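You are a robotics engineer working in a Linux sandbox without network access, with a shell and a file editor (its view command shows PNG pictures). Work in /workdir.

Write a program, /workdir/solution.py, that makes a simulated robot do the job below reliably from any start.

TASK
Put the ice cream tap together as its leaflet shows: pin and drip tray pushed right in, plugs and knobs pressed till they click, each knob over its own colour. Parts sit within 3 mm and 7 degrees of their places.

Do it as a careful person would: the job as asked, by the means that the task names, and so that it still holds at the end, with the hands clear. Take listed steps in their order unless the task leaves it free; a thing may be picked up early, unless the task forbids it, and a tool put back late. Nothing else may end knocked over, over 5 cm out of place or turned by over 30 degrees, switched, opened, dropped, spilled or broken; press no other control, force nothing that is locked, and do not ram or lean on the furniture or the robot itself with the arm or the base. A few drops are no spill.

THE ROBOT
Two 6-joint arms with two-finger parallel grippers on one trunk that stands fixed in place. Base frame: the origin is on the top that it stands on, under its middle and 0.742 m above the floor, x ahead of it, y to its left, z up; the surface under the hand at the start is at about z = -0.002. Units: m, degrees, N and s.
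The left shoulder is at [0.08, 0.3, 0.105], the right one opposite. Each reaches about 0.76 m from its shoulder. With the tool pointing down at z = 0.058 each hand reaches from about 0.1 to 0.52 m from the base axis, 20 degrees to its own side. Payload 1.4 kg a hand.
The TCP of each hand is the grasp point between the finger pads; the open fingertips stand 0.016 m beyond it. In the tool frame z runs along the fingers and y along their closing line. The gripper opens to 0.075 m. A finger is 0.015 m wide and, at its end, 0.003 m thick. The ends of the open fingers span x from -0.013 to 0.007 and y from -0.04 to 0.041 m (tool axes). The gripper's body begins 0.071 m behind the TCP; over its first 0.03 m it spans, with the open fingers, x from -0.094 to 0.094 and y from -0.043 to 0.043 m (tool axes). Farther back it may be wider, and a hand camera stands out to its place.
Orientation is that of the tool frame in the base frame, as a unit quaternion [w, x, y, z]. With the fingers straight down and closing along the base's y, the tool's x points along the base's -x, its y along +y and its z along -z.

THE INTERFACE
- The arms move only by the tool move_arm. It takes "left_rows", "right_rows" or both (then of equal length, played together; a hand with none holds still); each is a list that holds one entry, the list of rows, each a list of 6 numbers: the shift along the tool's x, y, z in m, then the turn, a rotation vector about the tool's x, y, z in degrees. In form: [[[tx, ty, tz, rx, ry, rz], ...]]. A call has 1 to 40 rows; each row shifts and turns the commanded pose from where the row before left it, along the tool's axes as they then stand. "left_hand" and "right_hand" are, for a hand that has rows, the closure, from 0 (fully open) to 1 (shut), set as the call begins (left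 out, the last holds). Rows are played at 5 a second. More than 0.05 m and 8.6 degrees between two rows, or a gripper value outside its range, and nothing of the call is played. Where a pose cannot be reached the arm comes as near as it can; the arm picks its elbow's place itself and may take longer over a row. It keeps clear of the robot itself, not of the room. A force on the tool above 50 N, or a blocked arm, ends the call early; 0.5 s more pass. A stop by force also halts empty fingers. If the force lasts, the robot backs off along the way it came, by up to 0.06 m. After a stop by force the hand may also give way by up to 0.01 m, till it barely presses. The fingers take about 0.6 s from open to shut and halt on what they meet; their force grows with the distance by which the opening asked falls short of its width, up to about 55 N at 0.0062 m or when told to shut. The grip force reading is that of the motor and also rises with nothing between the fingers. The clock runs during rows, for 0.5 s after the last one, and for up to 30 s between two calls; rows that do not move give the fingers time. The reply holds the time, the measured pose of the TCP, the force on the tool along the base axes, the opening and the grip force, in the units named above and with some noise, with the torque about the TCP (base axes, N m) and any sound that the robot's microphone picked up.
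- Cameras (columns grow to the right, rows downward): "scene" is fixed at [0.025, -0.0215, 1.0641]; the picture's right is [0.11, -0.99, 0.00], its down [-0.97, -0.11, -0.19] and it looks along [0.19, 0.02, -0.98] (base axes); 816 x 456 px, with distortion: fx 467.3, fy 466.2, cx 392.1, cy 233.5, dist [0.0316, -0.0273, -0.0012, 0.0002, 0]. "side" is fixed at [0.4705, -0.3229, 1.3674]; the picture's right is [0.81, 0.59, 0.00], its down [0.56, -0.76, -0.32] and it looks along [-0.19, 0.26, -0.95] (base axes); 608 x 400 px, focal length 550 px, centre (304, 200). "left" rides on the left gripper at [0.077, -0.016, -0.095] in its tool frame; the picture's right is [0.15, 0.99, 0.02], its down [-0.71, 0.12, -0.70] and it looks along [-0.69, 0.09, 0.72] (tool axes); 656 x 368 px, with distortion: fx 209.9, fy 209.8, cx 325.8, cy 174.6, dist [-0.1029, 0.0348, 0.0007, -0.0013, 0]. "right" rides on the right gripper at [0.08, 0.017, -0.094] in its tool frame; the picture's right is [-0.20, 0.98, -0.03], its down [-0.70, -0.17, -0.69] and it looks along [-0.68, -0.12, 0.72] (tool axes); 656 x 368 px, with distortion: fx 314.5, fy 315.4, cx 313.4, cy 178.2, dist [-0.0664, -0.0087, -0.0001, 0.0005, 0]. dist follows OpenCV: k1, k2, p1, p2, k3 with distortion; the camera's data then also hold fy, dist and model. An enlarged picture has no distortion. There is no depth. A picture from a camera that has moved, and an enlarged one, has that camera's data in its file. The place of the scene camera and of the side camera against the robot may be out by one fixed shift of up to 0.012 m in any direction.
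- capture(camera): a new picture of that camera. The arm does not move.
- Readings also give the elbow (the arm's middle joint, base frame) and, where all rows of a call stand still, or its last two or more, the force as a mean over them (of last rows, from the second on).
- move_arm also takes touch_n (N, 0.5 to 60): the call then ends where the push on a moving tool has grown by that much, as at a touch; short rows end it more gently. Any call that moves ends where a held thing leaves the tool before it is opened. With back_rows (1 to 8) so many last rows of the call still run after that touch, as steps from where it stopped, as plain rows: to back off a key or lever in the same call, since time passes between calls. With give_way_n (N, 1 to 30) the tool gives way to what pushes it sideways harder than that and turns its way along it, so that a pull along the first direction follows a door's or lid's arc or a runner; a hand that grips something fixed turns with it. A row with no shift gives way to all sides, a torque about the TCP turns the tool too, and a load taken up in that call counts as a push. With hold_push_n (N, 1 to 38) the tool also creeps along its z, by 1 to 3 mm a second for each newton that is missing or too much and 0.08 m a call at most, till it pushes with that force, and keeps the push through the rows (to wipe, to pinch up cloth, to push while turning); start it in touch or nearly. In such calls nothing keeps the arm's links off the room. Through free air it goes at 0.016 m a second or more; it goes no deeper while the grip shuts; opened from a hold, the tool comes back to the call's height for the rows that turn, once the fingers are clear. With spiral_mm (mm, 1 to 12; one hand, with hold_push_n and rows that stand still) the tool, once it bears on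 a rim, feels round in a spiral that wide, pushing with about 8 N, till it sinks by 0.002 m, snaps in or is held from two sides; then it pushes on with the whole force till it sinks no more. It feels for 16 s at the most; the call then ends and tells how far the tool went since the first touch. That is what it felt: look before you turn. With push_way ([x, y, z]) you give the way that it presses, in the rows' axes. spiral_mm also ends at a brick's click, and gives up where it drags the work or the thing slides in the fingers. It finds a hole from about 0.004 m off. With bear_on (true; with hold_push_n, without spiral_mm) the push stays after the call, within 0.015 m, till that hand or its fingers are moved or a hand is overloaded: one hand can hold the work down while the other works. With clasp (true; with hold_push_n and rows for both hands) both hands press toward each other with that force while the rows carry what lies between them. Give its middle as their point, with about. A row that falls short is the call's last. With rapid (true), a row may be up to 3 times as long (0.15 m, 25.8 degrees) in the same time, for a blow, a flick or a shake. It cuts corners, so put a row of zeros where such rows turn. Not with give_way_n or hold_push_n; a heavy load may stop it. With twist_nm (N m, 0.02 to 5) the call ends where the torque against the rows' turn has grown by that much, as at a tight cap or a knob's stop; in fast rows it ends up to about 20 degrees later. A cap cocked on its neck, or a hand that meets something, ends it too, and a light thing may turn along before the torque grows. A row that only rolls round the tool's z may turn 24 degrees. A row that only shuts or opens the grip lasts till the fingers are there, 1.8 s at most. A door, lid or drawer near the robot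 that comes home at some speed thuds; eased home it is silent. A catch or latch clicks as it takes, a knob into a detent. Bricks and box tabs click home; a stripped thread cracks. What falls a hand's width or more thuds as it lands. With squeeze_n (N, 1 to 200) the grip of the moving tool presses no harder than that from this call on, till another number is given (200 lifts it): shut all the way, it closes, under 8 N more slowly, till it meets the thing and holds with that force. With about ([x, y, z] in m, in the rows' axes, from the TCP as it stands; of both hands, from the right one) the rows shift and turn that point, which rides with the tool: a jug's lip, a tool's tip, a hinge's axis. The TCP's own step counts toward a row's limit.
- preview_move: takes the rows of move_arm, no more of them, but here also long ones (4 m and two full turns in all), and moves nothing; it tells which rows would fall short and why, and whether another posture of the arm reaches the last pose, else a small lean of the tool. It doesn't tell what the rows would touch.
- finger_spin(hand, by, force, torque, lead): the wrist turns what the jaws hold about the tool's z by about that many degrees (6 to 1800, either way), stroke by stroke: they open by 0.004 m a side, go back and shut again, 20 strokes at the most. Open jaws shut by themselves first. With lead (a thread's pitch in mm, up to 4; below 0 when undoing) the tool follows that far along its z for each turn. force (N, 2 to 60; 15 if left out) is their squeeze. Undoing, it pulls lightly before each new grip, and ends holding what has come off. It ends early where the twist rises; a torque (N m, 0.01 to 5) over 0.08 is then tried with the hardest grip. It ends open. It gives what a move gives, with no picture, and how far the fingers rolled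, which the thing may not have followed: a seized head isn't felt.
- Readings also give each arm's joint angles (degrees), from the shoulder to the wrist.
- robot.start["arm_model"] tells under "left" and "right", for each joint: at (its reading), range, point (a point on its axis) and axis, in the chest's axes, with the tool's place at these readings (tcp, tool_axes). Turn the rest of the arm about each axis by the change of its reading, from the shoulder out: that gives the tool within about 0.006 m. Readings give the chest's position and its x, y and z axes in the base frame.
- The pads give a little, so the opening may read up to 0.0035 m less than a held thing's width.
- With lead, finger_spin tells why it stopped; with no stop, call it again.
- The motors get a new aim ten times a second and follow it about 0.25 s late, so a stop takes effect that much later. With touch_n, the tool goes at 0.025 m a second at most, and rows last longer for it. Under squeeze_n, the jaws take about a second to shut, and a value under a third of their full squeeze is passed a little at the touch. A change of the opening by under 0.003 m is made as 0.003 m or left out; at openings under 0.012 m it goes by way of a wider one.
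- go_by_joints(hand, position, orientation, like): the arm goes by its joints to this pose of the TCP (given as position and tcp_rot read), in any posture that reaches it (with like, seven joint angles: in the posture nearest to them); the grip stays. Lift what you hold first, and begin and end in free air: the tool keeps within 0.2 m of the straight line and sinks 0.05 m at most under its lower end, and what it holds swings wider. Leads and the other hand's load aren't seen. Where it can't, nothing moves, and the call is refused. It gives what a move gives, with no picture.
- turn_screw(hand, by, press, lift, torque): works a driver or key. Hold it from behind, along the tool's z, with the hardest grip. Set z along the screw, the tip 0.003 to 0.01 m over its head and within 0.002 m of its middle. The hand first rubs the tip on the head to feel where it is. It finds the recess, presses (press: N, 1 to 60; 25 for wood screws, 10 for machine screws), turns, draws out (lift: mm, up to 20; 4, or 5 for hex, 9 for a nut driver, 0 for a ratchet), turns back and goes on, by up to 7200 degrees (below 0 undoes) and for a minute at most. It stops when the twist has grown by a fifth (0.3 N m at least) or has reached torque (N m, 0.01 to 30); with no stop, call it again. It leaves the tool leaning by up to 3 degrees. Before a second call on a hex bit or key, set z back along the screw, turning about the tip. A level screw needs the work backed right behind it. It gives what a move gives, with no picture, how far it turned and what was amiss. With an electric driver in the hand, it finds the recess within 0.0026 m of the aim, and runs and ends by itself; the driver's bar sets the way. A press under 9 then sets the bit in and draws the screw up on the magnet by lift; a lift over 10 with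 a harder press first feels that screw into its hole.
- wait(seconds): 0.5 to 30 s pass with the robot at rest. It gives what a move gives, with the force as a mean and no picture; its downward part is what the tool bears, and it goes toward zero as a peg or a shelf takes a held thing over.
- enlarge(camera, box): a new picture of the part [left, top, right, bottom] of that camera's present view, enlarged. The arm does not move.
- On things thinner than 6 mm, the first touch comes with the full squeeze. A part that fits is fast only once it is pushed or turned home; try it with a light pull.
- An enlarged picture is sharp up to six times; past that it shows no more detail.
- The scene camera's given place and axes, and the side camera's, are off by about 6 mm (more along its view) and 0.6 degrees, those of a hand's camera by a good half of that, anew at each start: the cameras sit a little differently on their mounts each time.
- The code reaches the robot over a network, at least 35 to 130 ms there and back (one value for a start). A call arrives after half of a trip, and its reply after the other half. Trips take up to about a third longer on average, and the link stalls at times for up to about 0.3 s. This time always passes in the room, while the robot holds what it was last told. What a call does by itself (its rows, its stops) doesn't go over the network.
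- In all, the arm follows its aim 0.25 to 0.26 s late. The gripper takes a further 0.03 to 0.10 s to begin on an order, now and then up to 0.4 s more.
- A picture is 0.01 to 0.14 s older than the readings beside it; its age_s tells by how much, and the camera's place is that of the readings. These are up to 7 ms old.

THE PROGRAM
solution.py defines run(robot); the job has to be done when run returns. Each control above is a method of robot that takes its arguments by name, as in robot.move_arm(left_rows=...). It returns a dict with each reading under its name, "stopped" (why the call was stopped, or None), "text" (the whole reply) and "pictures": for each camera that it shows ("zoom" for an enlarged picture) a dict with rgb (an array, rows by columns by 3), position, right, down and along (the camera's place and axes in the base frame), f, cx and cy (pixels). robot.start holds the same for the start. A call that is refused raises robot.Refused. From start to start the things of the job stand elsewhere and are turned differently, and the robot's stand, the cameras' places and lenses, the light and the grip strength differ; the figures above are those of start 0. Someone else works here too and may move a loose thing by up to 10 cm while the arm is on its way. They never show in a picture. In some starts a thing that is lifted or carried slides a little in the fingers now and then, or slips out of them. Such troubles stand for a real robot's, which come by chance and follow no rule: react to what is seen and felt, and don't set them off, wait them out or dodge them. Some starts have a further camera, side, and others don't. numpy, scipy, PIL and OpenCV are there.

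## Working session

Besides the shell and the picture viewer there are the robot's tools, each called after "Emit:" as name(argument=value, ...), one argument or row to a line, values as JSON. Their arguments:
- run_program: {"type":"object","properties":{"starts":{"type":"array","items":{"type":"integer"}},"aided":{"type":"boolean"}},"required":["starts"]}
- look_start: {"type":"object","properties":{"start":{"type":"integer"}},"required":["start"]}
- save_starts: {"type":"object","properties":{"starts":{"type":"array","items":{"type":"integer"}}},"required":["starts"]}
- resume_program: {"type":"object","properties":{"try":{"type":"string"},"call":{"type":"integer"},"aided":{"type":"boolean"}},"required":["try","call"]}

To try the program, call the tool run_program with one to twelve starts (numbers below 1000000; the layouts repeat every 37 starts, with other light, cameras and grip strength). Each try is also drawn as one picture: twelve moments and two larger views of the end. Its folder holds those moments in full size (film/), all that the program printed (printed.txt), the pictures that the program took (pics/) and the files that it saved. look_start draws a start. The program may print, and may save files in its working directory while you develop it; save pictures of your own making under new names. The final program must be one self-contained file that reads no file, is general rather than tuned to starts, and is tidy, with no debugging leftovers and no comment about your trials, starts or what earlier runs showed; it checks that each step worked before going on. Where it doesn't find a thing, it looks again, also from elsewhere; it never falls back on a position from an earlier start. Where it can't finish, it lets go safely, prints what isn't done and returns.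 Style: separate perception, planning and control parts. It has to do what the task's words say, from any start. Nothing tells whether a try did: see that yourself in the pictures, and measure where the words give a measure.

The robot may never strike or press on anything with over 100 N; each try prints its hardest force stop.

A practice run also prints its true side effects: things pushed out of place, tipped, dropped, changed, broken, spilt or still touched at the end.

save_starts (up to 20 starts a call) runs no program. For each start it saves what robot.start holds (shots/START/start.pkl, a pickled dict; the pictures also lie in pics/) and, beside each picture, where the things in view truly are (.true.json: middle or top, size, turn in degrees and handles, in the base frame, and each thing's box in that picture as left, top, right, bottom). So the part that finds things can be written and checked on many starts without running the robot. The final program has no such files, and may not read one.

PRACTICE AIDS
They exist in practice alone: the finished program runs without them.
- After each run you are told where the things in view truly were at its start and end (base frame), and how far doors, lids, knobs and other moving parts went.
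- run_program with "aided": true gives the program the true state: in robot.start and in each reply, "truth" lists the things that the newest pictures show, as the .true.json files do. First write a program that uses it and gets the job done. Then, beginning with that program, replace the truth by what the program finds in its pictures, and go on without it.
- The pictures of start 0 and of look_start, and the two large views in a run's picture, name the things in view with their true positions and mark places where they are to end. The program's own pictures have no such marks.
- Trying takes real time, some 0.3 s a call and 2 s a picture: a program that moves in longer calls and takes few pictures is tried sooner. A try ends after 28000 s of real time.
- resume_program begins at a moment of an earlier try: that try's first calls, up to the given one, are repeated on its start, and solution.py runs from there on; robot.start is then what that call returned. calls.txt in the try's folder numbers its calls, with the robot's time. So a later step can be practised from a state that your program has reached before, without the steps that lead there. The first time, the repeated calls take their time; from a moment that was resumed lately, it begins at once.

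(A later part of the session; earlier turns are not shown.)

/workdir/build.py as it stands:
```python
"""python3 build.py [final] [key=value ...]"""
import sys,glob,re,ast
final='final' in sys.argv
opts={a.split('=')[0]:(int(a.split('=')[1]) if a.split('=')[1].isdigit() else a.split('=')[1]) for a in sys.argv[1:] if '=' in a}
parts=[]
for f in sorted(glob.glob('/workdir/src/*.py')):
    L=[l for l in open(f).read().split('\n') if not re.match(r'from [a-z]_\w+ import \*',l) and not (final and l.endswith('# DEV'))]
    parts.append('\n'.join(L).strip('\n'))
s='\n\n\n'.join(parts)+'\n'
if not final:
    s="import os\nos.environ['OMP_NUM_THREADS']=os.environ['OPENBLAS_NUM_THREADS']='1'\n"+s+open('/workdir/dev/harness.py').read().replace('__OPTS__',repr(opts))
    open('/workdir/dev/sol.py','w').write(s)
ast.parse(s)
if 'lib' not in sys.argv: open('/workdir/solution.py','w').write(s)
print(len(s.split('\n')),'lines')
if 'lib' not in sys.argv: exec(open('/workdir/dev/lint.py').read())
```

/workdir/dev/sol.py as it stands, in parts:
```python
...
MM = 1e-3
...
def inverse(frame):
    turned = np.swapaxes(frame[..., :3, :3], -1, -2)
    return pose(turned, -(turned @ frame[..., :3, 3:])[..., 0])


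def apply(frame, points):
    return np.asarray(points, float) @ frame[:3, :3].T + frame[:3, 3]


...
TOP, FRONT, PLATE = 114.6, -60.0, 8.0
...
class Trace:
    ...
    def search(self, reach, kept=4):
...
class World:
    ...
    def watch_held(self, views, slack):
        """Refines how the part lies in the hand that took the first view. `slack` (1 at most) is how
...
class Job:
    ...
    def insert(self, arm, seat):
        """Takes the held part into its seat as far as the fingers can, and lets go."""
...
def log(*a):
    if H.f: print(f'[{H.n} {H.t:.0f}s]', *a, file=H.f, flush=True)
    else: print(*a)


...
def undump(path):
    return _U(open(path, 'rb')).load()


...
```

```bash
cd /workdir && cat src/c_models.py && sed -n 1,130p src/h_planning.py
```

```text
from b_shapes import *

# ======================================================================================
# The tap, its parts and the gripper, in millimetres at their usual size.
# The tap's frame: origin on the table under the middle bore, x to the back, y to the left.
# ======================================================================================

TOP, FRONT, PLATE = 114.6, -60.0, 8.0
ROWS = (55.0, 0.0, -55.0)
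PLUG_X, HINGE_X, HINGE_Z = 40.0, -33.0, 9.8
LUG_INNER, LUG_OUTER, SHOULDER = 10.75, 19.65, 54.6
HOLES = np.array([(0, y, 13.25) for y in ROWS] + [(PLUG_X, y, 8.25) for y in ROWS[::2]])
BASE = corners((-92, -99.6, 0), (61.5, 99.6, PLATE))
STAND = [Box(BASE[0], BASE[-1], None, 1.2), Box((-7.3, -81, PLATE - 0.3), (56, 81, 53), None, 0.5)]
STAND += [Box((-55.8, y - 2.3, PLATE - 0.3), (-8, y + 2.3, 17.7), None, 0.8) for y in (-84.7, 84.7)]
FLAVOURS = ('vanilla', 'berry', 'cocoa')


def label(y, colour):
    return Patch((FRONT - 0.2, y, TOP - 24.5), (0, 0, 15), (0, 25, 0), colour)


def tap_shapes(flavours=(None,) * 3):
    shapes = [Box((FRONT, -90, TOP - 62.9), (58, 90, TOP), None, 3.4, creases=False)]
    shapes += [Mouth((x, y, TOP), EZ, radius, 'black', 1.55, 1.7) for x, y, radius in HOLES]
    for y, flavour in zip(ROWS, flavours):
        shapes.append(label(y, flavour))
        for right, left in ((y - LUG_OUTER, y - LUG_INNER), (y + LUG_INNER, y + LUG_OUTER)):
            shapes.append(Box((-46, right, TOP - 0.25), (-20, left, TOP + 20.8), None, 0.8))
            shapes.append(Mouth((HINGE_X, right, TOP + HINGE_Z), -EY, 5, None))
    return shapes


def finger_shapes(side):
    """One finger; y counts from its pad. Each cut is z, the greatest and least x, the inner and outer y."""
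    cuts = [(16, 7, -5.9, 0.02, 2.74), (12, 7.1, -9.55, 0.07, 3.38), (-12.15, 7.29, -29.2, 0.74, 7.74),
            (-42, 8.27, -61.6, 3.73, 19.5)]
    faces = [[(a, side * near, z), (a, side * far, z), (b, side * far, z), (b, side * near, z)]
             for z, a, b, near, far in cuts]
    return [Prism(faces[k], faces[k + 1], 'black', (k == 0, False)) for k in range(3)]


def octagon(radius, z):
    return ring((np.arange(8) + 0.5) * math.pi / 4) * radius + EZ * z


FINGERS = {side: finger_shapes(side) for side in (-1, 1)}
PALM = [Box((-100, -72, -95), (10, 72, -42), None)]
WRIST = [Box((-85, -40, -260), (-5, 40, -95), None), Box((-5, -38, -140), (105, 38, -85), None)]


class Kind:
    """A kind of part. `middle` is the height of its bulk; `fold` is how often it looks the same in one
    turn about its z; `rests` are the turns (degrees about x, then y) in which it can lie on the table;
    `grips` are the points at which to pinch it, and `width` is its width there."""

    def __init__(self, name, shapes, middle, fold, rests, grips, width):
        self.name, self.shapes, self.fold = name, shapes, fold
        self.grips, self.width = np.array(grips, float), width
        self.colour = next((shape.colour for shape in shapes if shape.colour not in (None, 'shade')), None)
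        self.skin = skin_of(shapes)
        outlines = np.concatenate([shape.edges(900 * level(k * math.pi / 3), 4)[0] for shape in shapes for k in range(3)])
        self.cover = outlines[np.unique(np.floor(outlines / 11), axis=0, return_index=True)[1]]
        self.middle = middle * EZ
        self.radius = float(np.linalg.norm(self.skin - self.middle, axis=1).max())
        self.rests = [rot_about(1, y * DEG) @ rot_about(0, x * DEG) for x, y in rests]
        self.turns = spin(np.arange(fold) * 2 * math.pi / fold)

    def resting(self, rest, place, yaw, scale):
        """Its pose when it lies with its middle over a place on the table."""
        turn = rot_about(2, yaw) @ self.rests[rest]
        lift = -((self.skin - self.middle) @ self.rests[rest][2]).min()
        return pose(turn, place + (EZ * lift - turn @ self.middle) * scale * MM)

    def twin(self, scale):
        """The change of its pose that is hardest to see: a round part's ends swapped, any other turned half round."""
        return pose(rot_about(0, math.pi), EZ * self.skin[:, 2].max() * scale * MM) if self.fold == ROUND else spin(math.pi)

    def yaws(self, rest, step):
        """The turns on the table in which it looks different."""
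        upright = abs(self.rests[rest][2, 2]) > 0.9
        return spaced(0, 2 * math.pi / (self.fold if upright else 1), step)


ROUND = 24
VALVE = Kind('valve', [Round([(0, 10.9), (1.8, 12.9), (56.4, 12.9), (56.4, 5.9), (69, 5.9), (69, 12.9), (84.9, 12.9),
                              (86.2, 11.6)], 'blue'), Stripe(10.4, 12.9), Stripe(40.4, 12.9)],
             43, ROUND, [(0, 0), (0, 90)], [(0, 0, 76)], 26)
PLUG = Kind('plug', [Round([(0, 7), (1, 7.9), (22.3, 7.9), (22.3, 10.8), (37.5, 10.8), (38.5, 9.8)], 'orange')],
            21, ROUND, [(0, 83), (0, 0), (0, 180)], [(0, 0, 30.5)], 21.6)
KNOBS = {flavour: Kind(flavour + ' knob', [Round([(0, 12.1), (0.4, 12.5), (30, 12.5), (34, 8.5)], flavour, True),
                                           Mouth((0, 0, 0), -EZ, 5.7, None)],
                       17, ROUND, [(0, 90), (0, 0), (0, 180)], [(0, 0, 17)], 25)
         for flavour in FLAVOURS}
LEVER = Kind('lever', [Box((-12, -10, 0), (12, 10, 20), None, 1), Box((11, -5.7, 6.4), (26.5, 5.7, 13), None, 1),
                       Round([(20, 6), (SHOULDER, 6), (SHOULDER, 4.3), (62.5, 4.4), (64, 3.2)], None, True),
                       Mouth((0, 10, 10), EY, 3.35, 'shade'), Mouth((0, -10, 10), -EY, 3.35, 'shade', 1.6, 1.6)],
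             12, 1, [(0, 0), (90, 0), (-90, 0), (0, -90), (97.5, 0), (-97.5, 0), (0, -100)], [(0, 0, 42)], 12)
LEVER_BERTH = [Round([(25, 10), (68, 10)], None)]
PIN = Kind('pin', [Round([(0, 1.6), (6, 3), (149.5, 3)], None), Prism(octagon(9.9, 149.5), octagon(9.9, 174), 'black')],
           162, 8, [(0, 87.5)], [(0, 0, 162), (0, 0, 166)], 18.3)
TRAY = Kind('drip tray', [Box((-34, -80.3, 0), (34, 80.3, 20.5), 'black', 3.5, creases=False)],
            10, 2, [(0, 0)], [(-32.5, y, 14) for y in (0, -25, 25)], 3.2)
STOCK = {TRAY: 1, VALVE: 3, PLUG: 2, **dict.fromkeys(KNOBS.values(), 1), PIN: 1, LEVER: 3}


class Seat:
    """A part's place in the tap, and the way into it. Counted back from home, the part first meets the
    tap at `entry`, stays in by itself from `caught` on, and is let go at `release`. `lead` is its end
    that goes in first; `tail` is where it is pushed. It is carried in `lift` above what it will lie on."""

    def __init__(self, kind, place, way, entry, caught, release, lead, tail, axes=None, clicks=False, lift=0.0):
        self.kind, self.place, self.way, self.axes, self.clicks = kind, np.array(place, float), way, axes, clicks
        self.entry, self.caught, self.release, self.lift = entry, caught, release, lift
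        self.lead, self.tail = np.array(lead, float), np.array(tail, float)
        across = EX if way[1] else EY
        self.sideways = np.array([across, np.cross(way, across) * (kind.fold > 2)])
        self.part, self.done, self.clicked = None, False, False


def leaflet_steps(flavours):
    """The seats, step by step as the leaflet shows them."""
    return [[Seat(VALVE, (0, y, TOP - 52), -EZ, 52, 40, 0, (0, 0, 0), (0, 0, 86)) for y in ROWS],
            [Seat(PLUG, (PLUG_X, y, TOP - 22.3), -EZ, 22.3, 17, 7.5, (0, 0, 0), (0, 0, 38.5), clicks=True)
             for y in ROWS[::2]],
            [Seat(LEVER, (HINGE_X, y, TOP), EX, 25, 2.5, 0, (20, 0, 10), (-12, 0, 12), lift=0.7) for y in ROWS],
            [Seat(PIN, (HINGE_X, 73.3, TOP + HINGE_Z), EY, 149.5, 12, 7, (0, 0, 0), (0, 0, 174), rot_about(0, math.pi / 2))],
            [Seat(KNOBS[flavour], (HINGE_X, y, TOP + 56.2), -EZ, 8, 4.5, 2, (0, 0, 0), (0, 0, 34), clicks=True)
             for y, flavour in zip(ROWS, flavours)],
            [Seat(TRAY, (-43, 0, PLATE), EX, 50, 43.5, 42, (34, 0, 10), (-34, 0, 11), lift=2.0)]]
from g_world import *

# ======================================================================================
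# Planning: free space and ways through it
# ======================================================================================

# Balls (x, y, z, radius) in the tool's frame that cover a finger, with y from its pad, and the hand.
FINGER_BALLS = MM * np.array(
    [(4, 1.4, 13, 3), (-4, 1.4, 13, 3), (-6.5, 1.7, 11, 3), (4, 2, 7, 3), (-11, 2, 6, 3)]
    + [(x, 2.5, 0, 5.5) for x in (2, -6, -14)] + [(x, 4, -10, 5.5) for x in (2, -10, -22)]
    + [(x, 7, -22, 9) for x in (0, -15, -30)] + [(x, 10, -34, 9) for x in (0, -20, -43)]
    + [(x, 13, -47, 14) for x in (-4, -30, -56)] + [(x, 14, -64, 21) for x in (-9, -44, -78)]
    + [(-18, 3, -5, 5.5), (-28, 5, -16, 5.5), (-37, 8.5, -28, 9), (-50, 11, -40, 9)])
HAND_BALLS = MM * np.array(
    [(x, y, -80, 21) for x in (-11, -46, -82) for y in (-32, 0, 32)]
    + [(-44, 0, z, 38) for z in (-120, -150, -185)] + [(-85, y, -104, 21) for y in (-14, 14)]
    + [(15, 0, -122, 21), (48, 0, -117, 21)])
POLE = np.array([(0.024, 0, 0), (-0.27, 0, 0.7)])
CRUISE_HEIGHT, CRUISE_GAP, WIDE_OPEN = 0.10, 20 * MM, 0.075
PARK = np.array([25, -25, 0, 75, 0, 0]) * DEG


def balls_of(arm, q, width, load=None, as_read=False):
    """Centres and radii of the balls that cover fingers, hand, forearm and load, for postures (n, 6)."""
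    errors = arm.errors * (not as_read)
    camera = np.append(apply(arm.bracket, -12 * MM * EZ), 21 * MM)
    finger = FINGER_BALLS + [0, width / 2, 0, 0]
    held = np.zeros((0, 4)) if load is None else np.column_stack([load, np.full(len(load), 3 * MM)])
    hand = np.vstack([finger, finger * [1, -1, 1, 1], HAND_BALLS, camera, held])
    tool, joints, axes = arm.kinematics.chain(q + arm.bend(q, errors))
    wrist, motor = joints[:, 4], joints[:, 4] + 56 * MM * axes[:, 4]
    forearm = [joints[:, 3] + share * (joints[:, 2] - joints[:, 3]) for share in (0, 0.25, 0.5, 0.75, 1)]
    centres = np.concatenate([apply_each(tool, hand[:, :3]), np.stack([motor, wrist, *forearm], 1)], 1)
    return apply(arm.foot(errors), centres), np.r_[hand[:, 3], 44 * MM, [55 * MM] * 6]


def self_gaps(arm, q, centres, radii):
    """The least gap from these balls to the own upper arm, both arms' feet, the other shoulder and the camera pole."""
    base, joints = arm.kinematics.base, arm.kinematics.chain(q)[1]
    upper = distance_to_line(centres[:, :-6], joints[:, 1:2], joints[:, 2:3]) - 0.048 - radii[:-6]
    folded = np.stack([centres[..., 0], np.abs(centres[..., 1]), centres[..., 2]], -1)
    beyond_feet = np.abs(folded - np.abs(base) * [1, 1, 0])
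    fixed = np.min([np.linalg.norm(np.maximum(beyond_feet - FOOT, 0), axis=-1) - 0.003,
                    distance_to_line(centres, base * [1, -1, 1], base * [1, -1, 2.5]) - 0.11,
                    distance_to_line(centres, *POLE) - 0.038], 0)
    return np.minimum(upper.min(1), (fixed - radii).min(1))


def load_of(arm, scale):
    return apply(arm.held.in_hand, arm.held.kind.cover * scale * MM) if arm.held else None


def distance_to_line(points, start, end):
    run = end - start
    share = np.clip(((points - start) * run).sum(-1, keepdims=True) / (run * run).sum(-1, keepdims=True), 0, 1)
    return np.linalg.norm(points - start - share * run, axis=-1)


def joint_path(postures, step=1.5 * DEG):
    """Postures in even, small steps along straight legs in joint space."""
    legs = [np.linspace(a, b, int(norm(b - a) / step) + 2)[1:] for a, b in zip(postures, postures[1:])]
    return np.vstack([postures[:1]] + legs)


class Space:
    """Tells how far an arm is from the things on the table, from itself and from the other arm.
    The gaps err on the safe side; `leeway` takes so much of that off the arm, and `trim` off the clutter."""

    FAR = 35 * MM

    def __init__(self, world, without=None, leeway=0.0, trim=0.0):
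        self.table, self.leeway, self.mishaps = world.table, leeway, world.mishaps
        self.heights = world.heights(without, trim)
        if world.overview is None and world.tap_known:
            self.heights = np.maximum(self.heights, self.feared(world))
        cells = np.argwhere(self.heights > 0)
        tops = self.heights[tuple(cells.T)]
        counts = np.maximum((tops - cv2.erode(self.heights, disc(1))[tuple(cells.T)]) / CELL, 1).astype(int)
        depths = np.arange(counts.sum()) - np.repeat(np.cumsum(counts) - counts, counts)
        skin = np.repeat(place_of(cells, self.table) + EZ * tops[:, None], counts, 0) - EZ * CELL * depths[:, None]
        self.tree, self.balls, self.closeness = cKDTree(skin, balanced_tree=False), [], 0.0

    @staticmethod
    def feared(world):
        """Heights to keep above while there is no map: a leaflet may lean beside the tap or behind it."""
        x, y, _ = apply(inverse(world.calibration.tap), place_of(np.moveaxis(np.indices(MAP_SHAPE), 0, -1), 0)).T
        return np.clip(2.2 * (x - np.where(np.abs(y) < 0.13, 0.09, -0.04)), 0, LEAFLET_HEIGHT).T * (x.T < 0.26)

    def beside(self, arm, postures, load):
        """This space with the other arm in it, in all these postures: as it is, and as it reads."""
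        space = copy.copy(self)
        space.balls = []
        for as_read in (False, True):
            centres, radii = balls_of(arm, np.array(postures), WIDE_OPEN, None if as_read else load, as_read)
            upper = arm.kinematics.base + np.linspace(0, 0.8, 5)[:, None] * (centres[:, -1:] - arm.kinematics.base)
            centres, radii = np.concatenate([centres, upper], 1), np.append(radii, radii[-5:])
            space.balls.append((centres.reshape(-1, 3), np.tile(radii, len(centres))))
        return space

    def gaps(self, arm, q, width, load=None, floor=0.0):
        """The least gap for each of the postures (n, 6). Fingertips may come close to the table."""
        centres, radii = balls_of(arm, q, width, load)
        heights = centres[..., 2] - self.table
        gaps = (heights - radii - floor) * np.where((radii < 6 * MM) & (floor == 0), 3, 1)
        gaps[heights < self.heights[cell_of(centres)]] = -0.01
        read = balls_of(arm, q, WIDE_OPEN, as_read=True)
        own = np.minimum(self_gaps(arm, q, centres, radii) + 5 * MM, self_gaps(arm, q, *read)) + self.leeway
        least = np.minimum(gaps.min(1), own).clip(max=self.FAR)
        for radius in np.unique(radii)[::-1]:
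            live = least > 0
            near = self.tree.query(centres[live][:, radii == radius], distance_upper_bound=radius + self.FAR, eps=0.05)[0]
            least[live] = np.minimum(least[live], near.min(1) - radius + min(self.leeway, radius / 2))
        return np.minimum(least, self.from_other_arm(arm, q, load)) if self.balls else least

    def from_other_arm(self, arm, q, load):
        """The robot itself keeps the arms well apart by their readings."""
        gaps = []
        for as_read, (others, sizes) in enumerate(self.balls):
            centres, radii = balls_of(arm, q, WIDE_OPEN, None if as_read else load, as_read)
            near = np.min([cKDTree(others[sizes == size]).query(centres, distance_upper_bound=size + 0.14)[0] - size
                           for size in np.unique(sizes)], 0)
            gaps.append((near - radii).min(1) - (0.042 if as_read else 0.012))
        return np.min(gaps, 0) + self.closeness

    def costs(self, arm, tools, width, load=None):
        """How awkward it is to go through each series of tool poses (poses, ..., 4, 4); inf where impossible.
        Postures like those in which the present step has already failed count as awkward."""
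        flat = tools.reshape(len(tools), -1, 4, 4)
        costs = np.full(flat.shape[1], np.inf)
        extremes = np.array([(-0.095, 0, -0.05), (0, 0.05, -0.07), (0, -0.05, -0.07), arm.bracket[:3, 3]])
```

```bash
cd /workdir && sed -n 255,420p src/h_planning.py
```

```text
    costs = space.costs(arm, np.array([peeks, halfway]), width) + 4 * unseen.mean(1) + 8 * (back + up) + np.abs(lean)
    return peeks[costs.argmin()] if np.isfinite(costs.min()) else hover


def unlike(sights_so_far, dip=45 * DEG):
    """Dislike of lines of sight that are close to earlier ones, or far from this steepness."""
    def dislike(sights):
        alike = np.max([np.zeros(len(sights))] + [(sights @ earlier) ** 2 for earlier in sights_so_far], 0)
        return 3 * alike ** 2 + 2 * (np.arcsin(-sights[:, 2]) - dip) ** 2
    return dislike


def grasps_of(kind, scale):
    """Tool poses in a part's frame: (ways to hold it, turns of the part that look the same, 4, 4)."""
    facings = {TRAY: [-90, 90], LEVER: range(0, 360, 15)}.get(kind, [0])
    leans = {TRAY: range(-30, 41, 10), VALVE: range(-100, 101, 10), LEVER: range(-90, 91, 15),
             PIN: range(-130, 131, 10)}.get(kind, range(-180, 180, 10))
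    ways = np.array([pose(tool_axes(facing * DEG, lean * DEG), grip * scale * MM)
                     for grip in kind.grips for facing in facings for lean in leans])
    return kind.turns @ (ways @ inverse(PINCH))[:, None]


def backed_off(tools, distance):
    """Tool poses raised out of a grasp without moving along the closing line."""
    closing = tools[..., :3, 1]
    return shift(unit(EZ - closing * closing[..., 2:] - 0.3 * tools[..., :3, 2]) * distance) @ tools


HOVER, ROOMY = 0.04, 10 * MM


def grip_costs(space, arm, stages, width, margin):
    """The cost of the tool poses in `stages` with `margin` to spare on each side of something so wide,
    and of the first of them with the fingers shut on it."""
    costs = space.costs(arm, np.array(stages), width + 2 * margin)
    free = np.isfinite(costs)
    costs[free] = np.maximum(costs[free], space.costs(arm, stages[0][None, free], width))
    return costs


def table_costs(space, arm, tools, width, margin=ROOMY):
    """The cost of gripping something on the table in each of these poses."""
    slant = np.abs(tools[..., 2, 1])
    costs = np.full(slant.shape, np.inf)
    upright = tools[slant < 0.3]
    costs[slant < 0.3] = grip_costs(space, arm, [upright, backed_off(upright, HOVER)], width, margin)
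    return costs + 12 * slant ** 2 + 1 + tools[..., 2, 2]


STANDOFF = 15


def seat_costs(world, space, arm, seat, grasps):
    """The cost of taking a part into its seat in each of these grasps. The hand's camera should see it go in."""
    last = world.seat_frame(seat, seat.release) @ grasps
    stages = [last, backed_off(last, 0.02), world.seat_frame(seat, seat.entry + STANDOFF) @ grasps]
    if seat.entry - seat.release > 30:
        stages.append(world.seat_frame(seat, (seat.entry + seat.release) / 2) @ grasps)
    space = copy.copy(space)
    space.leeway += 8 * MM * (seat.kind is TRAY)
    costs = grip_costs(space, arm, stages, seat.kind.width * world.scale * MM, ROOMY / 2)
    free = np.isfinite(costs)
    mouth = world.seat_frame(seat, seat.entry + 4)
    middle = apply(mouth, (seat.lead + np.clip(seat.kind.middle - seat.lead, -12, 12)) * world.scale * MM)
    eyes = (mouth @ grasps[free] @ arm.mount())[:, :3, 3]
    costs[free] += 1.5 * (first_hit(world.blockers(arm.held), middle, eyes - middle) < 1)
    return costs + 0.5 * (1 + last[..., 2, 2]) + 3 * last[..., 2, 1] ** 2


def plan_seating(world, arm, seat):
    """Of the held part's poses in the hand that look the same, the one in which it is best seated, or None."""
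    options = arm.held.in_hand @ inverse(arm.held.kind.turns)
    for leeway in (0, 2 * MM):
        costs = seat_costs(world, Space(world, leeway=leeway), arm, seat, inverse(options))
        if np.isfinite(costs.min()):
            return options[costs.argmin()]
    return None


def stopovers(world, space, kind, count=6):
    """Poses in which a part may be put down on roomy, bare places near the arms, with the risk of each."""
    taken = world.covered | (space.heights > 0)
    room = ndimage.distance_transform_edt(~taken) * CELL - min(kind.radius, 30) * MM
    places = place_of(np.moveaxis(np.indices(MAP_SHAPE), 0, -1), world.table)
    reaches = np.array([np.linalg.norm((places - arm.kinematics.base)[..., :2], axis=2) for arm in world.arms])
    merit = np.minimum(room, 0.06) - 0.15 * np.maximum(reaches.max(0), 0.38)
    merit[(room < 0.01) | (reaches.min(0) < 0.17) | (reaches.min(0) > 0.46)] = -np.inf
    options = []
    while count and np.isfinite(merit.max()):
        spot = places.reshape(-1, 3)[merit.argmax()]
        merit[np.linalg.norm(places - spot, axis=2) < 0.07] = -np.inf
        poses = [(kind.resting(rest, spot, yaw, world.scale), 2.0 * (kind is PLUG and rest == 1))
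                 for rest in range(len(kind.rests)) for yaw in kind.yaws(rest, 36 * DEG)]
        poses = [option for option in poses if not taken[cell_of(apply(option[0], kind.cover * world.scale * MM))].any()]
        options, count = options + poses, count - bool(poses)
    return options


def plan_put_down(world, arm, frames):
    """The tool's pose that puts the held part into the easiest of these poses on the table, or None.
    Where the hand cannot, the part is let go a little higher or askew."""
    part, space = arm.held, Space(world)
    upright = (frames[:, None] @ part.kind.turns @ inverse(part.in_hand)).reshape(-1, 4, 4) @ PINCH
    for tilt, lift in itertools.product((0, 15, -15, 30, -30, 50, -50, 90, -90), (0, 4 * MM, 8 * MM)):
        tools = upright @ pose(rot_about(1, tilt * DEG)) @ inverse(PINCH)
        if tilt:
            tools[:, 2, 3] += world.table - apply_each(tools, load_of(arm, world.scale))[..., 2].min(1)
        costs = table_costs(space, arm, shift((lift + 2 * MM) * EZ) @ tools, arm.width)
        if np.isfinite(costs.min()):
            return shift(lift * EZ) @ tools[costs.argmin()]
    return None


class Transfer:
    """One pick and where it leads: to a seat, or first to one of some poses on the table to be grasped afresh.
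    The part is `width` wide in the grasp, and the fingers come with `margin` to spare on each side."""

    def __init__(self, cost, part, seat, arm, grasp, stopover, width, margin=ROOMY):
        self.cost, self.part, self.seat, self.arm, self.grasp, self.stopover = cost, part, seat, arm, grasp, stopover
        self.width, self.margin = width, margin


# Ever bolder ways to get at a part: the trim and the leeway of the space (mm), and how far askew (degrees)
# and off the part's middle (mm) the fingers come.
TIGHT_FITS = ((0, 0, 0, 0), (4, 2, 0, 0), (4, 2, 12, 0), (8, 3, 0, 0), (8, 3, 0, 3), (8, 4, 12, 0), (8, 4, 24, 0),
              (8, 5, 0, 7), (10, 8, 0, 3), (10, 8, 12, 3), (10, 8, 0, 8), (10, 8, 24, 7),
              (14, 12, 0, 8), (14, 12, 24, 8), (14, 18, 12, 0))


def plan_rescue(world, part, seat):
    """The first move for a part that lies too tightly for a useful grasp: any grasp that gets it to a roomy place.
    If need be, the fingers turn or shift the part as they meet it."""
    kind, size = part.kind, world.scale * MM
    families = [(grasps_of(kind, world.scale).reshape(-1, 4, 4), kind.width * size)]
    length, flat, middle = np.ptp(kind.skin[:, 2]) * size, part.frame, part.middle(world.scale)
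    if kind is VALVE:
        families.append((kind.twin(world.scale) @ families[0][0], kind.width * size))
    if abs(part.frame[2, 2]) < 0.5 and kind.fold == ROUND:
        flat = turned_about(flat, rot_between(flat[:3, 2], flat[:3, 2] * [1, 1, 0]), middle)
        families.append((shift(-EZ * size * (40 if kind is VALVE else 4)) @ families[0][0], kind.width * size))
        if length < 0.05:
            axes = rot_about(2, np.arange(0, 360, 5) * DEG)[:, None] @ rot_about(0, np.array([-90, 90]) * DEG)
            families.append((pose(axes.reshape(-1, 3, 3), EZ * length / 2) @ inverse(PINCH), length))
    frames = [frame for frame, risk in stopovers(world, Space(world), kind) if not risk]
    for trim, leeway, askew, aside in TIGHT_FITS:
        space, options = Space(world, part, leeway * MM, trim * MM), []
        for (grasps, width), arm, turn, side, lift, margin in itertools.product(
                families, world.arms, {askew, -askew}, {aside, -aside}, (0, 4 * MM), (5 * MM, ROOMY)[:1 if aside else 2]):
            tools = shift(lift * EZ) @ turned_about(flat, rot_about(2, turn * DEG), middle) @ grasps @ shift(side * MM * EY)
            spare = margin + 0.011 * askew * DEG
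            costs = table_costs(space, arm, tools, width, spare) + (lift > 0) + (margin < ROOMY)
            grasp = inverse(part.frame) @ tools[costs.argmin()]
            options.append(Transfer(costs.min(), part, seat, arm, grasp, frames, width, spare))
        best = min(options, key=lambda option: option.cost)
        if np.isfinite(best.cost):
            return [best]
    return []


def plan_transfers(world, seats, detour):
    """For seats of one kind, the first moves of the best ways to fill them. A stopover costs `detour`.
    Grasps like those in which the part has already been tried count as awkward."""
    kind, scale = seats[0].kind, world.scale
    grasps, parts = grasps_of(kind, scale), world.loose(kind)
    space, width = Space(world, parts[0] if len(parts) == 1 else None), kind.width * scale * MM
    picks = np.array([[table_costs(Space(world, part), arm, part.frame @ grasps, width) for arm in world.arms]
```

```bash
cd /workdir && cat > dev/t_tray10.py <<'E'
import glob,re,sys,os
sys.path.insert(0,'/workdir/dev')
from sol import *
rows=[]
for f in sorted(glob.glob('runs/0[23][0-9]_start*/dbg/log.txt')):
    if int(f[5:8])<26: continue
    L=open(f).read().split('\n')
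    idx=[i for i,l in enumerate(L) if 'transfer drip' in l and l.endswith('None')]
    for a,b in zip(idx,idx[1:]+[len(L)]):
        seg=L[a:b]; out=[]
        for i,l in enumerate(seg):
            if re.search(r'feed 1[23]\.\d ',l) and not any(' feed ' in x for x in seg[i+1:i+4]):
                off=[x for x in seg[i:] if 'offset' in x]
                if off:
                    n=int(off[0][1:].split()[0]); p=os.path.dirname(f)+'/%04d_watch_held.pkl'%n
                    if not os.path.exists(p): continue
                    d=undump(p); w=d[0]
                    arm=[x for x in w.arms if x.held][0]
                    T=inverse(w.calibration.tap)@arm.tool
                    P=apply(T,np.array([(x,y,-80) for x in (10,-100) for y in (-1,1)])*MM*[1,0,1])/MM
                    gap=FRONT*w.scale-P[:,0].max()
                    rows.append((gap,f[5:18],arm.hand,L[a].split()[-2],round(w.scale,3),l.split()[9],off[0].split('offset')[1],np.sign(T[0,1])))
for r in sorted(rows): print('%.1f'%r[0],*r[1:])
E
python3 dev/t_tray10.py
```

```text
54.0 033_start67/d right 0 1.007 6.6  [44.613  7.075  1.45 ] -1.0
54.2 033_start59/d right 0 0.956 -1.3  [40.072  2.031  0.335] -1.0
54.7 033_start67/d right 0 1.007 6.4  [45.242  9.363  1.23 ] -1.0
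54.8 033_start67/d right 0 1.006 6.9  [45.079  5.264  1.534] -1.0
55.5 033_start67/d left 10 1.007 0.5  [40.343  3.159  0.524] 1.0
56.3 033_start61/d left 0 0.991 0.6  [42.938  2.843  0.255] 1.0
56.9 033_start57/d left 10 0.997 -0.3  [41.444  3.219  0.213] 1.0
57.0 033_start65/d left 0 0.993 2.6  [42.641  1.989  0.234] 1.0
59.2 033_start66/d right 0 1.053 -1.1  [40.565  2.646  0.327] -1.0
59.4 033_start67/d right 0 1.007 5.3  [46.788  7.726  1.322] -1.0
59.6 033_start67/d right 0 1.006 7.7  [47.208  6.635  1.143] -1.0
```

```bash
cd /workdir && cat > dev/t_tray11.py <<'E'
import glob,re,sys,os
sys.path.insert(0,'/workdir/dev')
from sol import *
for p in sorted(glob.glob('runs/033_start67/dbg/*watch_held.pkl')):
    n=int(os.path.basename(p)[:4])
    if n<945: continue
    w=undump(p)[0]
    arm=[x for x in w.arms if x.held][0]
    T=inverse(w.calibration.tap)@arm.held.frame
    print(n,arm.hand,(apply(T,np.array([(34,80,0),(34,-80,0),(-34,0,0)])*MM*w.scale)/MM/w.scale).round(1).tolist())
E
python3 dev/t_tray11.py; sed -n 295,367p src/g_world.py
```

```text
949 right [[-73.5, 79.7, 16.5], [-74.4, -80.3, 15.7], [-142.0, 0.1, 16.3]]
956 right [[-62.4, 80.6, 10.6], [-62.8, -79.4, 10.3], [-130.6, 0.8, 10.3]]
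959 right [[-63.7, 79.9, 9.8], [-63.5, -80.1, 9.2], [-131.6, -0.2, 9.6]]
963 right [[-62.8, 80.9, 10.2], [-63.2, -79.1, 9.7], [-131.0, 1.0, 10.0]]
974 right [[-53.2, 76.0, 10.2], [-55.7, -83.9, 11.3], [-122.5, -2.9, 12.2]]
979 right [[-65.2, 76.3, 10.7], [-67.8, -83.7, 11.1], [-134.5, -2.6, 12.0]]
983 right [[-63.8, 80.4, 10.1], [-63.5, -79.6, 10.0], [-131.7, 0.2, 10.1]]
994 right [[-55.7, 84.9, 9.3], [-55.1, -75.1, 9.3], [-123.4, 4.6, 10.7]]
998 right [[-67.9, 86.4, 10.9], [-66.3, -73.5, 9.1], [-135.1, 5.8, 11.2]]
1002 right [[-63.6, 80.9, 10.9], [-63.5, -79.1, 10.2], [-131.5, 0.9, 10.3]]
1013 right [[-51.9, 73.3, 9.9], [-54.8, -86.7, 10.5], [-121.3, -5.4, 11.4]]
1018 right [[-65.6, 72.7, 10.5], [-68.5, -87.3, 10.9], [-135.0, -6.0, 11.9]]
1022 right [[-63.4, 79.2, 10.3], [-63.6, -80.8, 9.8], [-131.5, -0.7, 10.4]]
1032 right [[-56.1, 86.2, 9.1], [-54.0, -73.8, 9.4], [-123.0, 5.3, 10.5]]
1036 right [[-67.5, 86.8, 10.8], [-64.7, -73.1, 9.5], [-134.1, 5.7, 10.8]]
1043 right [[-62.3, 80.7, 10.4], [-62.8, -79.3, 10.6], [-130.6, 1.0, 10.4]]
1054 right [[-52.8, 71.7, 10.3], [-55.1, -88.3, 11.2], [-121.9, -7.3, 11.7]]
1059 right [[-65.7, 71.4, 11.0], [-67.8, -88.5, 11.8], [-134.7, -7.6, 12.1]]
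1066 right [[-102.4, -87.5, 41.8], [-262.0, -98.0, 40.9], [-186.6, -24.9, 41.2]]
1137 left [[-104.1, -83.9, 43.0], [-263.8, -93.8, 42.3], [-188.2, -21.0, 42.7]]
1141 left [[-77.0, 76.8, 17.4], [-77.6, -83.2, 18.3], [-145.3, -3.0, 18.1]]
1147 left [[-63.5, 79.8, 9.8], [-63.7, -80.2, 9.6], [-131.6, -0.1, 9.7]]
1155 left [[-48.5, 78.5, 7.2], [-49.2, -81.5, 7.5], [-116.9, -1.2, 7.3]]
        tilts = np.arange(-90, 91, 5) * DEG
        matchers = [Matcher(view, part.middle(self.scale), 0.03, part.kind.radius * MM, MM) for view in views]
        matchers[0].hide(views[0].gripper[:3])
        scores = -0.1 * np.abs(tilts)[:, None] - 3 * np.linalg.norm(slides, axis=1)
        for row, tilt in zip(scores, tilts):
            frame = tool.frame @ PINCH @ pose(rot_about(1, tilt)) @ inverse(PINCH) @ part.in_hand
            node = Node(frame, shapes=part.kind.shapes, scale=self.scale)
            row += sum(matcher.rate(node, self.blockers(part), slides @ tool.frame[:3, :3].T) for matcher in matchers)
        peaks = np.argwhere(scores == ndimage.maximum_filter(scores.reshape(len(tilts), 33, 33), 5).reshape(scores.shape))
        return [pose(rot_about(1, tilts[i]), slides[j]) for i, j in peaks[np.argsort(-scores[tuple(peaks.T)])[:5]]]

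    def fit_held(self, views, in_hand, slack, reach, slip=np.eye(4)):
        """The held part's node, fitted from this pose in the hand after a slip."""
        part = views[0].arm.held
        for view in views:
            view.anchor(0.5 * MM * (len(views) > 1))
        spread = np.array([4 * MM, 0.7 * MM, 4 * MM, 2 * DEG, 8 * DEG, 2 * DEG]) * (0.4 if part.kind is TRAY else 1)
        grip = Node(PINCH @ slip, spread * slack, parent=views[0].tool)
        roll = [0, 0, 0, 0, 0, 10 * DEG * slack * (part.kind is LEVER)]
        held = Node(inverse(PINCH) @ in_hand, roll, part.kind.shapes, self.scale, parent=grip)
        held.shaded = True
        fit(views, [held, self.tap_node(len(views) > 1)] + self.part_nodes(part), reach)
        return held

    def watch_held(self, views, slack):
        """Refines how the part lies in the hand that took the first view. `slack` (1 at most) is how
        unsure that is. Tells whether the views show the part, unless it is hidden in them."""
        arm = views[0].arm
        part, back = arm.held, inverse(arm.tool_at(views[0].q))
        fits = [self.fit_held(views, part.in_hand, slack, (3 + 4 * slack) * MM),
                self.fit_held(views, part.in_hand, 1, 10 * MM)]
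        if fits[0].points < 12:
            return True
        if fits[0].support < 0.6:
            fits += [self.fit_held(views, part.in_hand, 1, 3 * MM, slip) for slip in self.likely_slips(views)]
        doubt = 1.5 if part.kind is TRAY else 0.4
        best = max(fits, key=lambda node: node.evidence + 4 * (node is fits[0])
                   - doubt * (slip_between(part.in_hand, back @ node.frame) / [MM, DEG]).sum())
        if slack == 1 and len(views) > 1 and part.kind.fold in (1, ROUND):
            twin = self.fit_held(views, back @ best.frame @ part.kind.twin(self.scale), 1, 5 * MM)
            log('twin', part.kind.name, round(best.evidence), round(twin.evidence))  # DEV
            best = twin if twin.evidence > best.evidence + 25 else best
        log('held', round(best.support, 2), best.points, (twist_between(inverse(PINCH), inverse(PINCH) @ inverse(arm.tool_at(views[0].q)) @ best.frame @ inverse(part.in_hand)) / [MM, MM, MM, DEG, DEG, DEG]).round(1), np.round([n.evidence for n in fits]))  # DEV
        show('held', views, [best, self.tap_node(len(views) > 1)] + self.part_nodes(part))  # DEV
        between_fingers = apply(back @ best.frame, part.kind.skin * self.scale * MM)[:, 2].min() < 16 * MM
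        seen = between_fingers and best.support > least_support(part.kind)
        if seen:
            part.in_hand = back @ best.frame
            part.frame = arm.tool @ part.in_hand
        return seen

    def watch_seated(self, seat, views):
        """Refines where a part sits that was put in its seat. Tells whether the views show it."""
        part, best = seat.part, None
        way, short = self.way(seat), self.offset(seat, seat.part)[0]
        home = min(self.seat_frame(seat) @ part.kind.turns, key=lambda frame: norm(frame - part.frame))
        advances = sorted(np.arange(short, -8 - 24 * (part.kind is LEVER), -5), key=abs)[:14]
        guesses = [(home, 0.35)] + [(shift(way * advance * self.scale * MM) @ part.frame, 1.0) for advance in advances]
        blockers = self.blockers(part)
        for frame, play in guesses:
            slide = np.r_[way @ frame[:3, :3] * 0.01, 0, 0, 0]
            spread = np.column_stack([np.diag([1.5 * MM] * 3 + [3 * DEG] * 3) * play, slide])
            node = Node(frame, spread, part.kind.shapes, self.scale)
            node.shaded = part.kind is TRAY
            fit(views, [node] + blockers, 4 * MM)
            if best is None or node.support > best.support + 0.01:
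                best = node
        seen = best.support > least_support(part.kind)
        if seen:
            part.frame = best.frame
        log('seated', round(best.support, 2), best.points, np.array(self.offset(seat, part)) / [1, 1, DEG])  # DEV
        show('seated', views, [best] + blockers)  # DEV
        return seen
```

```bash
cd /workdir && python3 build.py tmax=4000 && df -h /workdir | tail -1
```

```text
3101 lines
/dev/vda        252G   21G   62G  25% /
```

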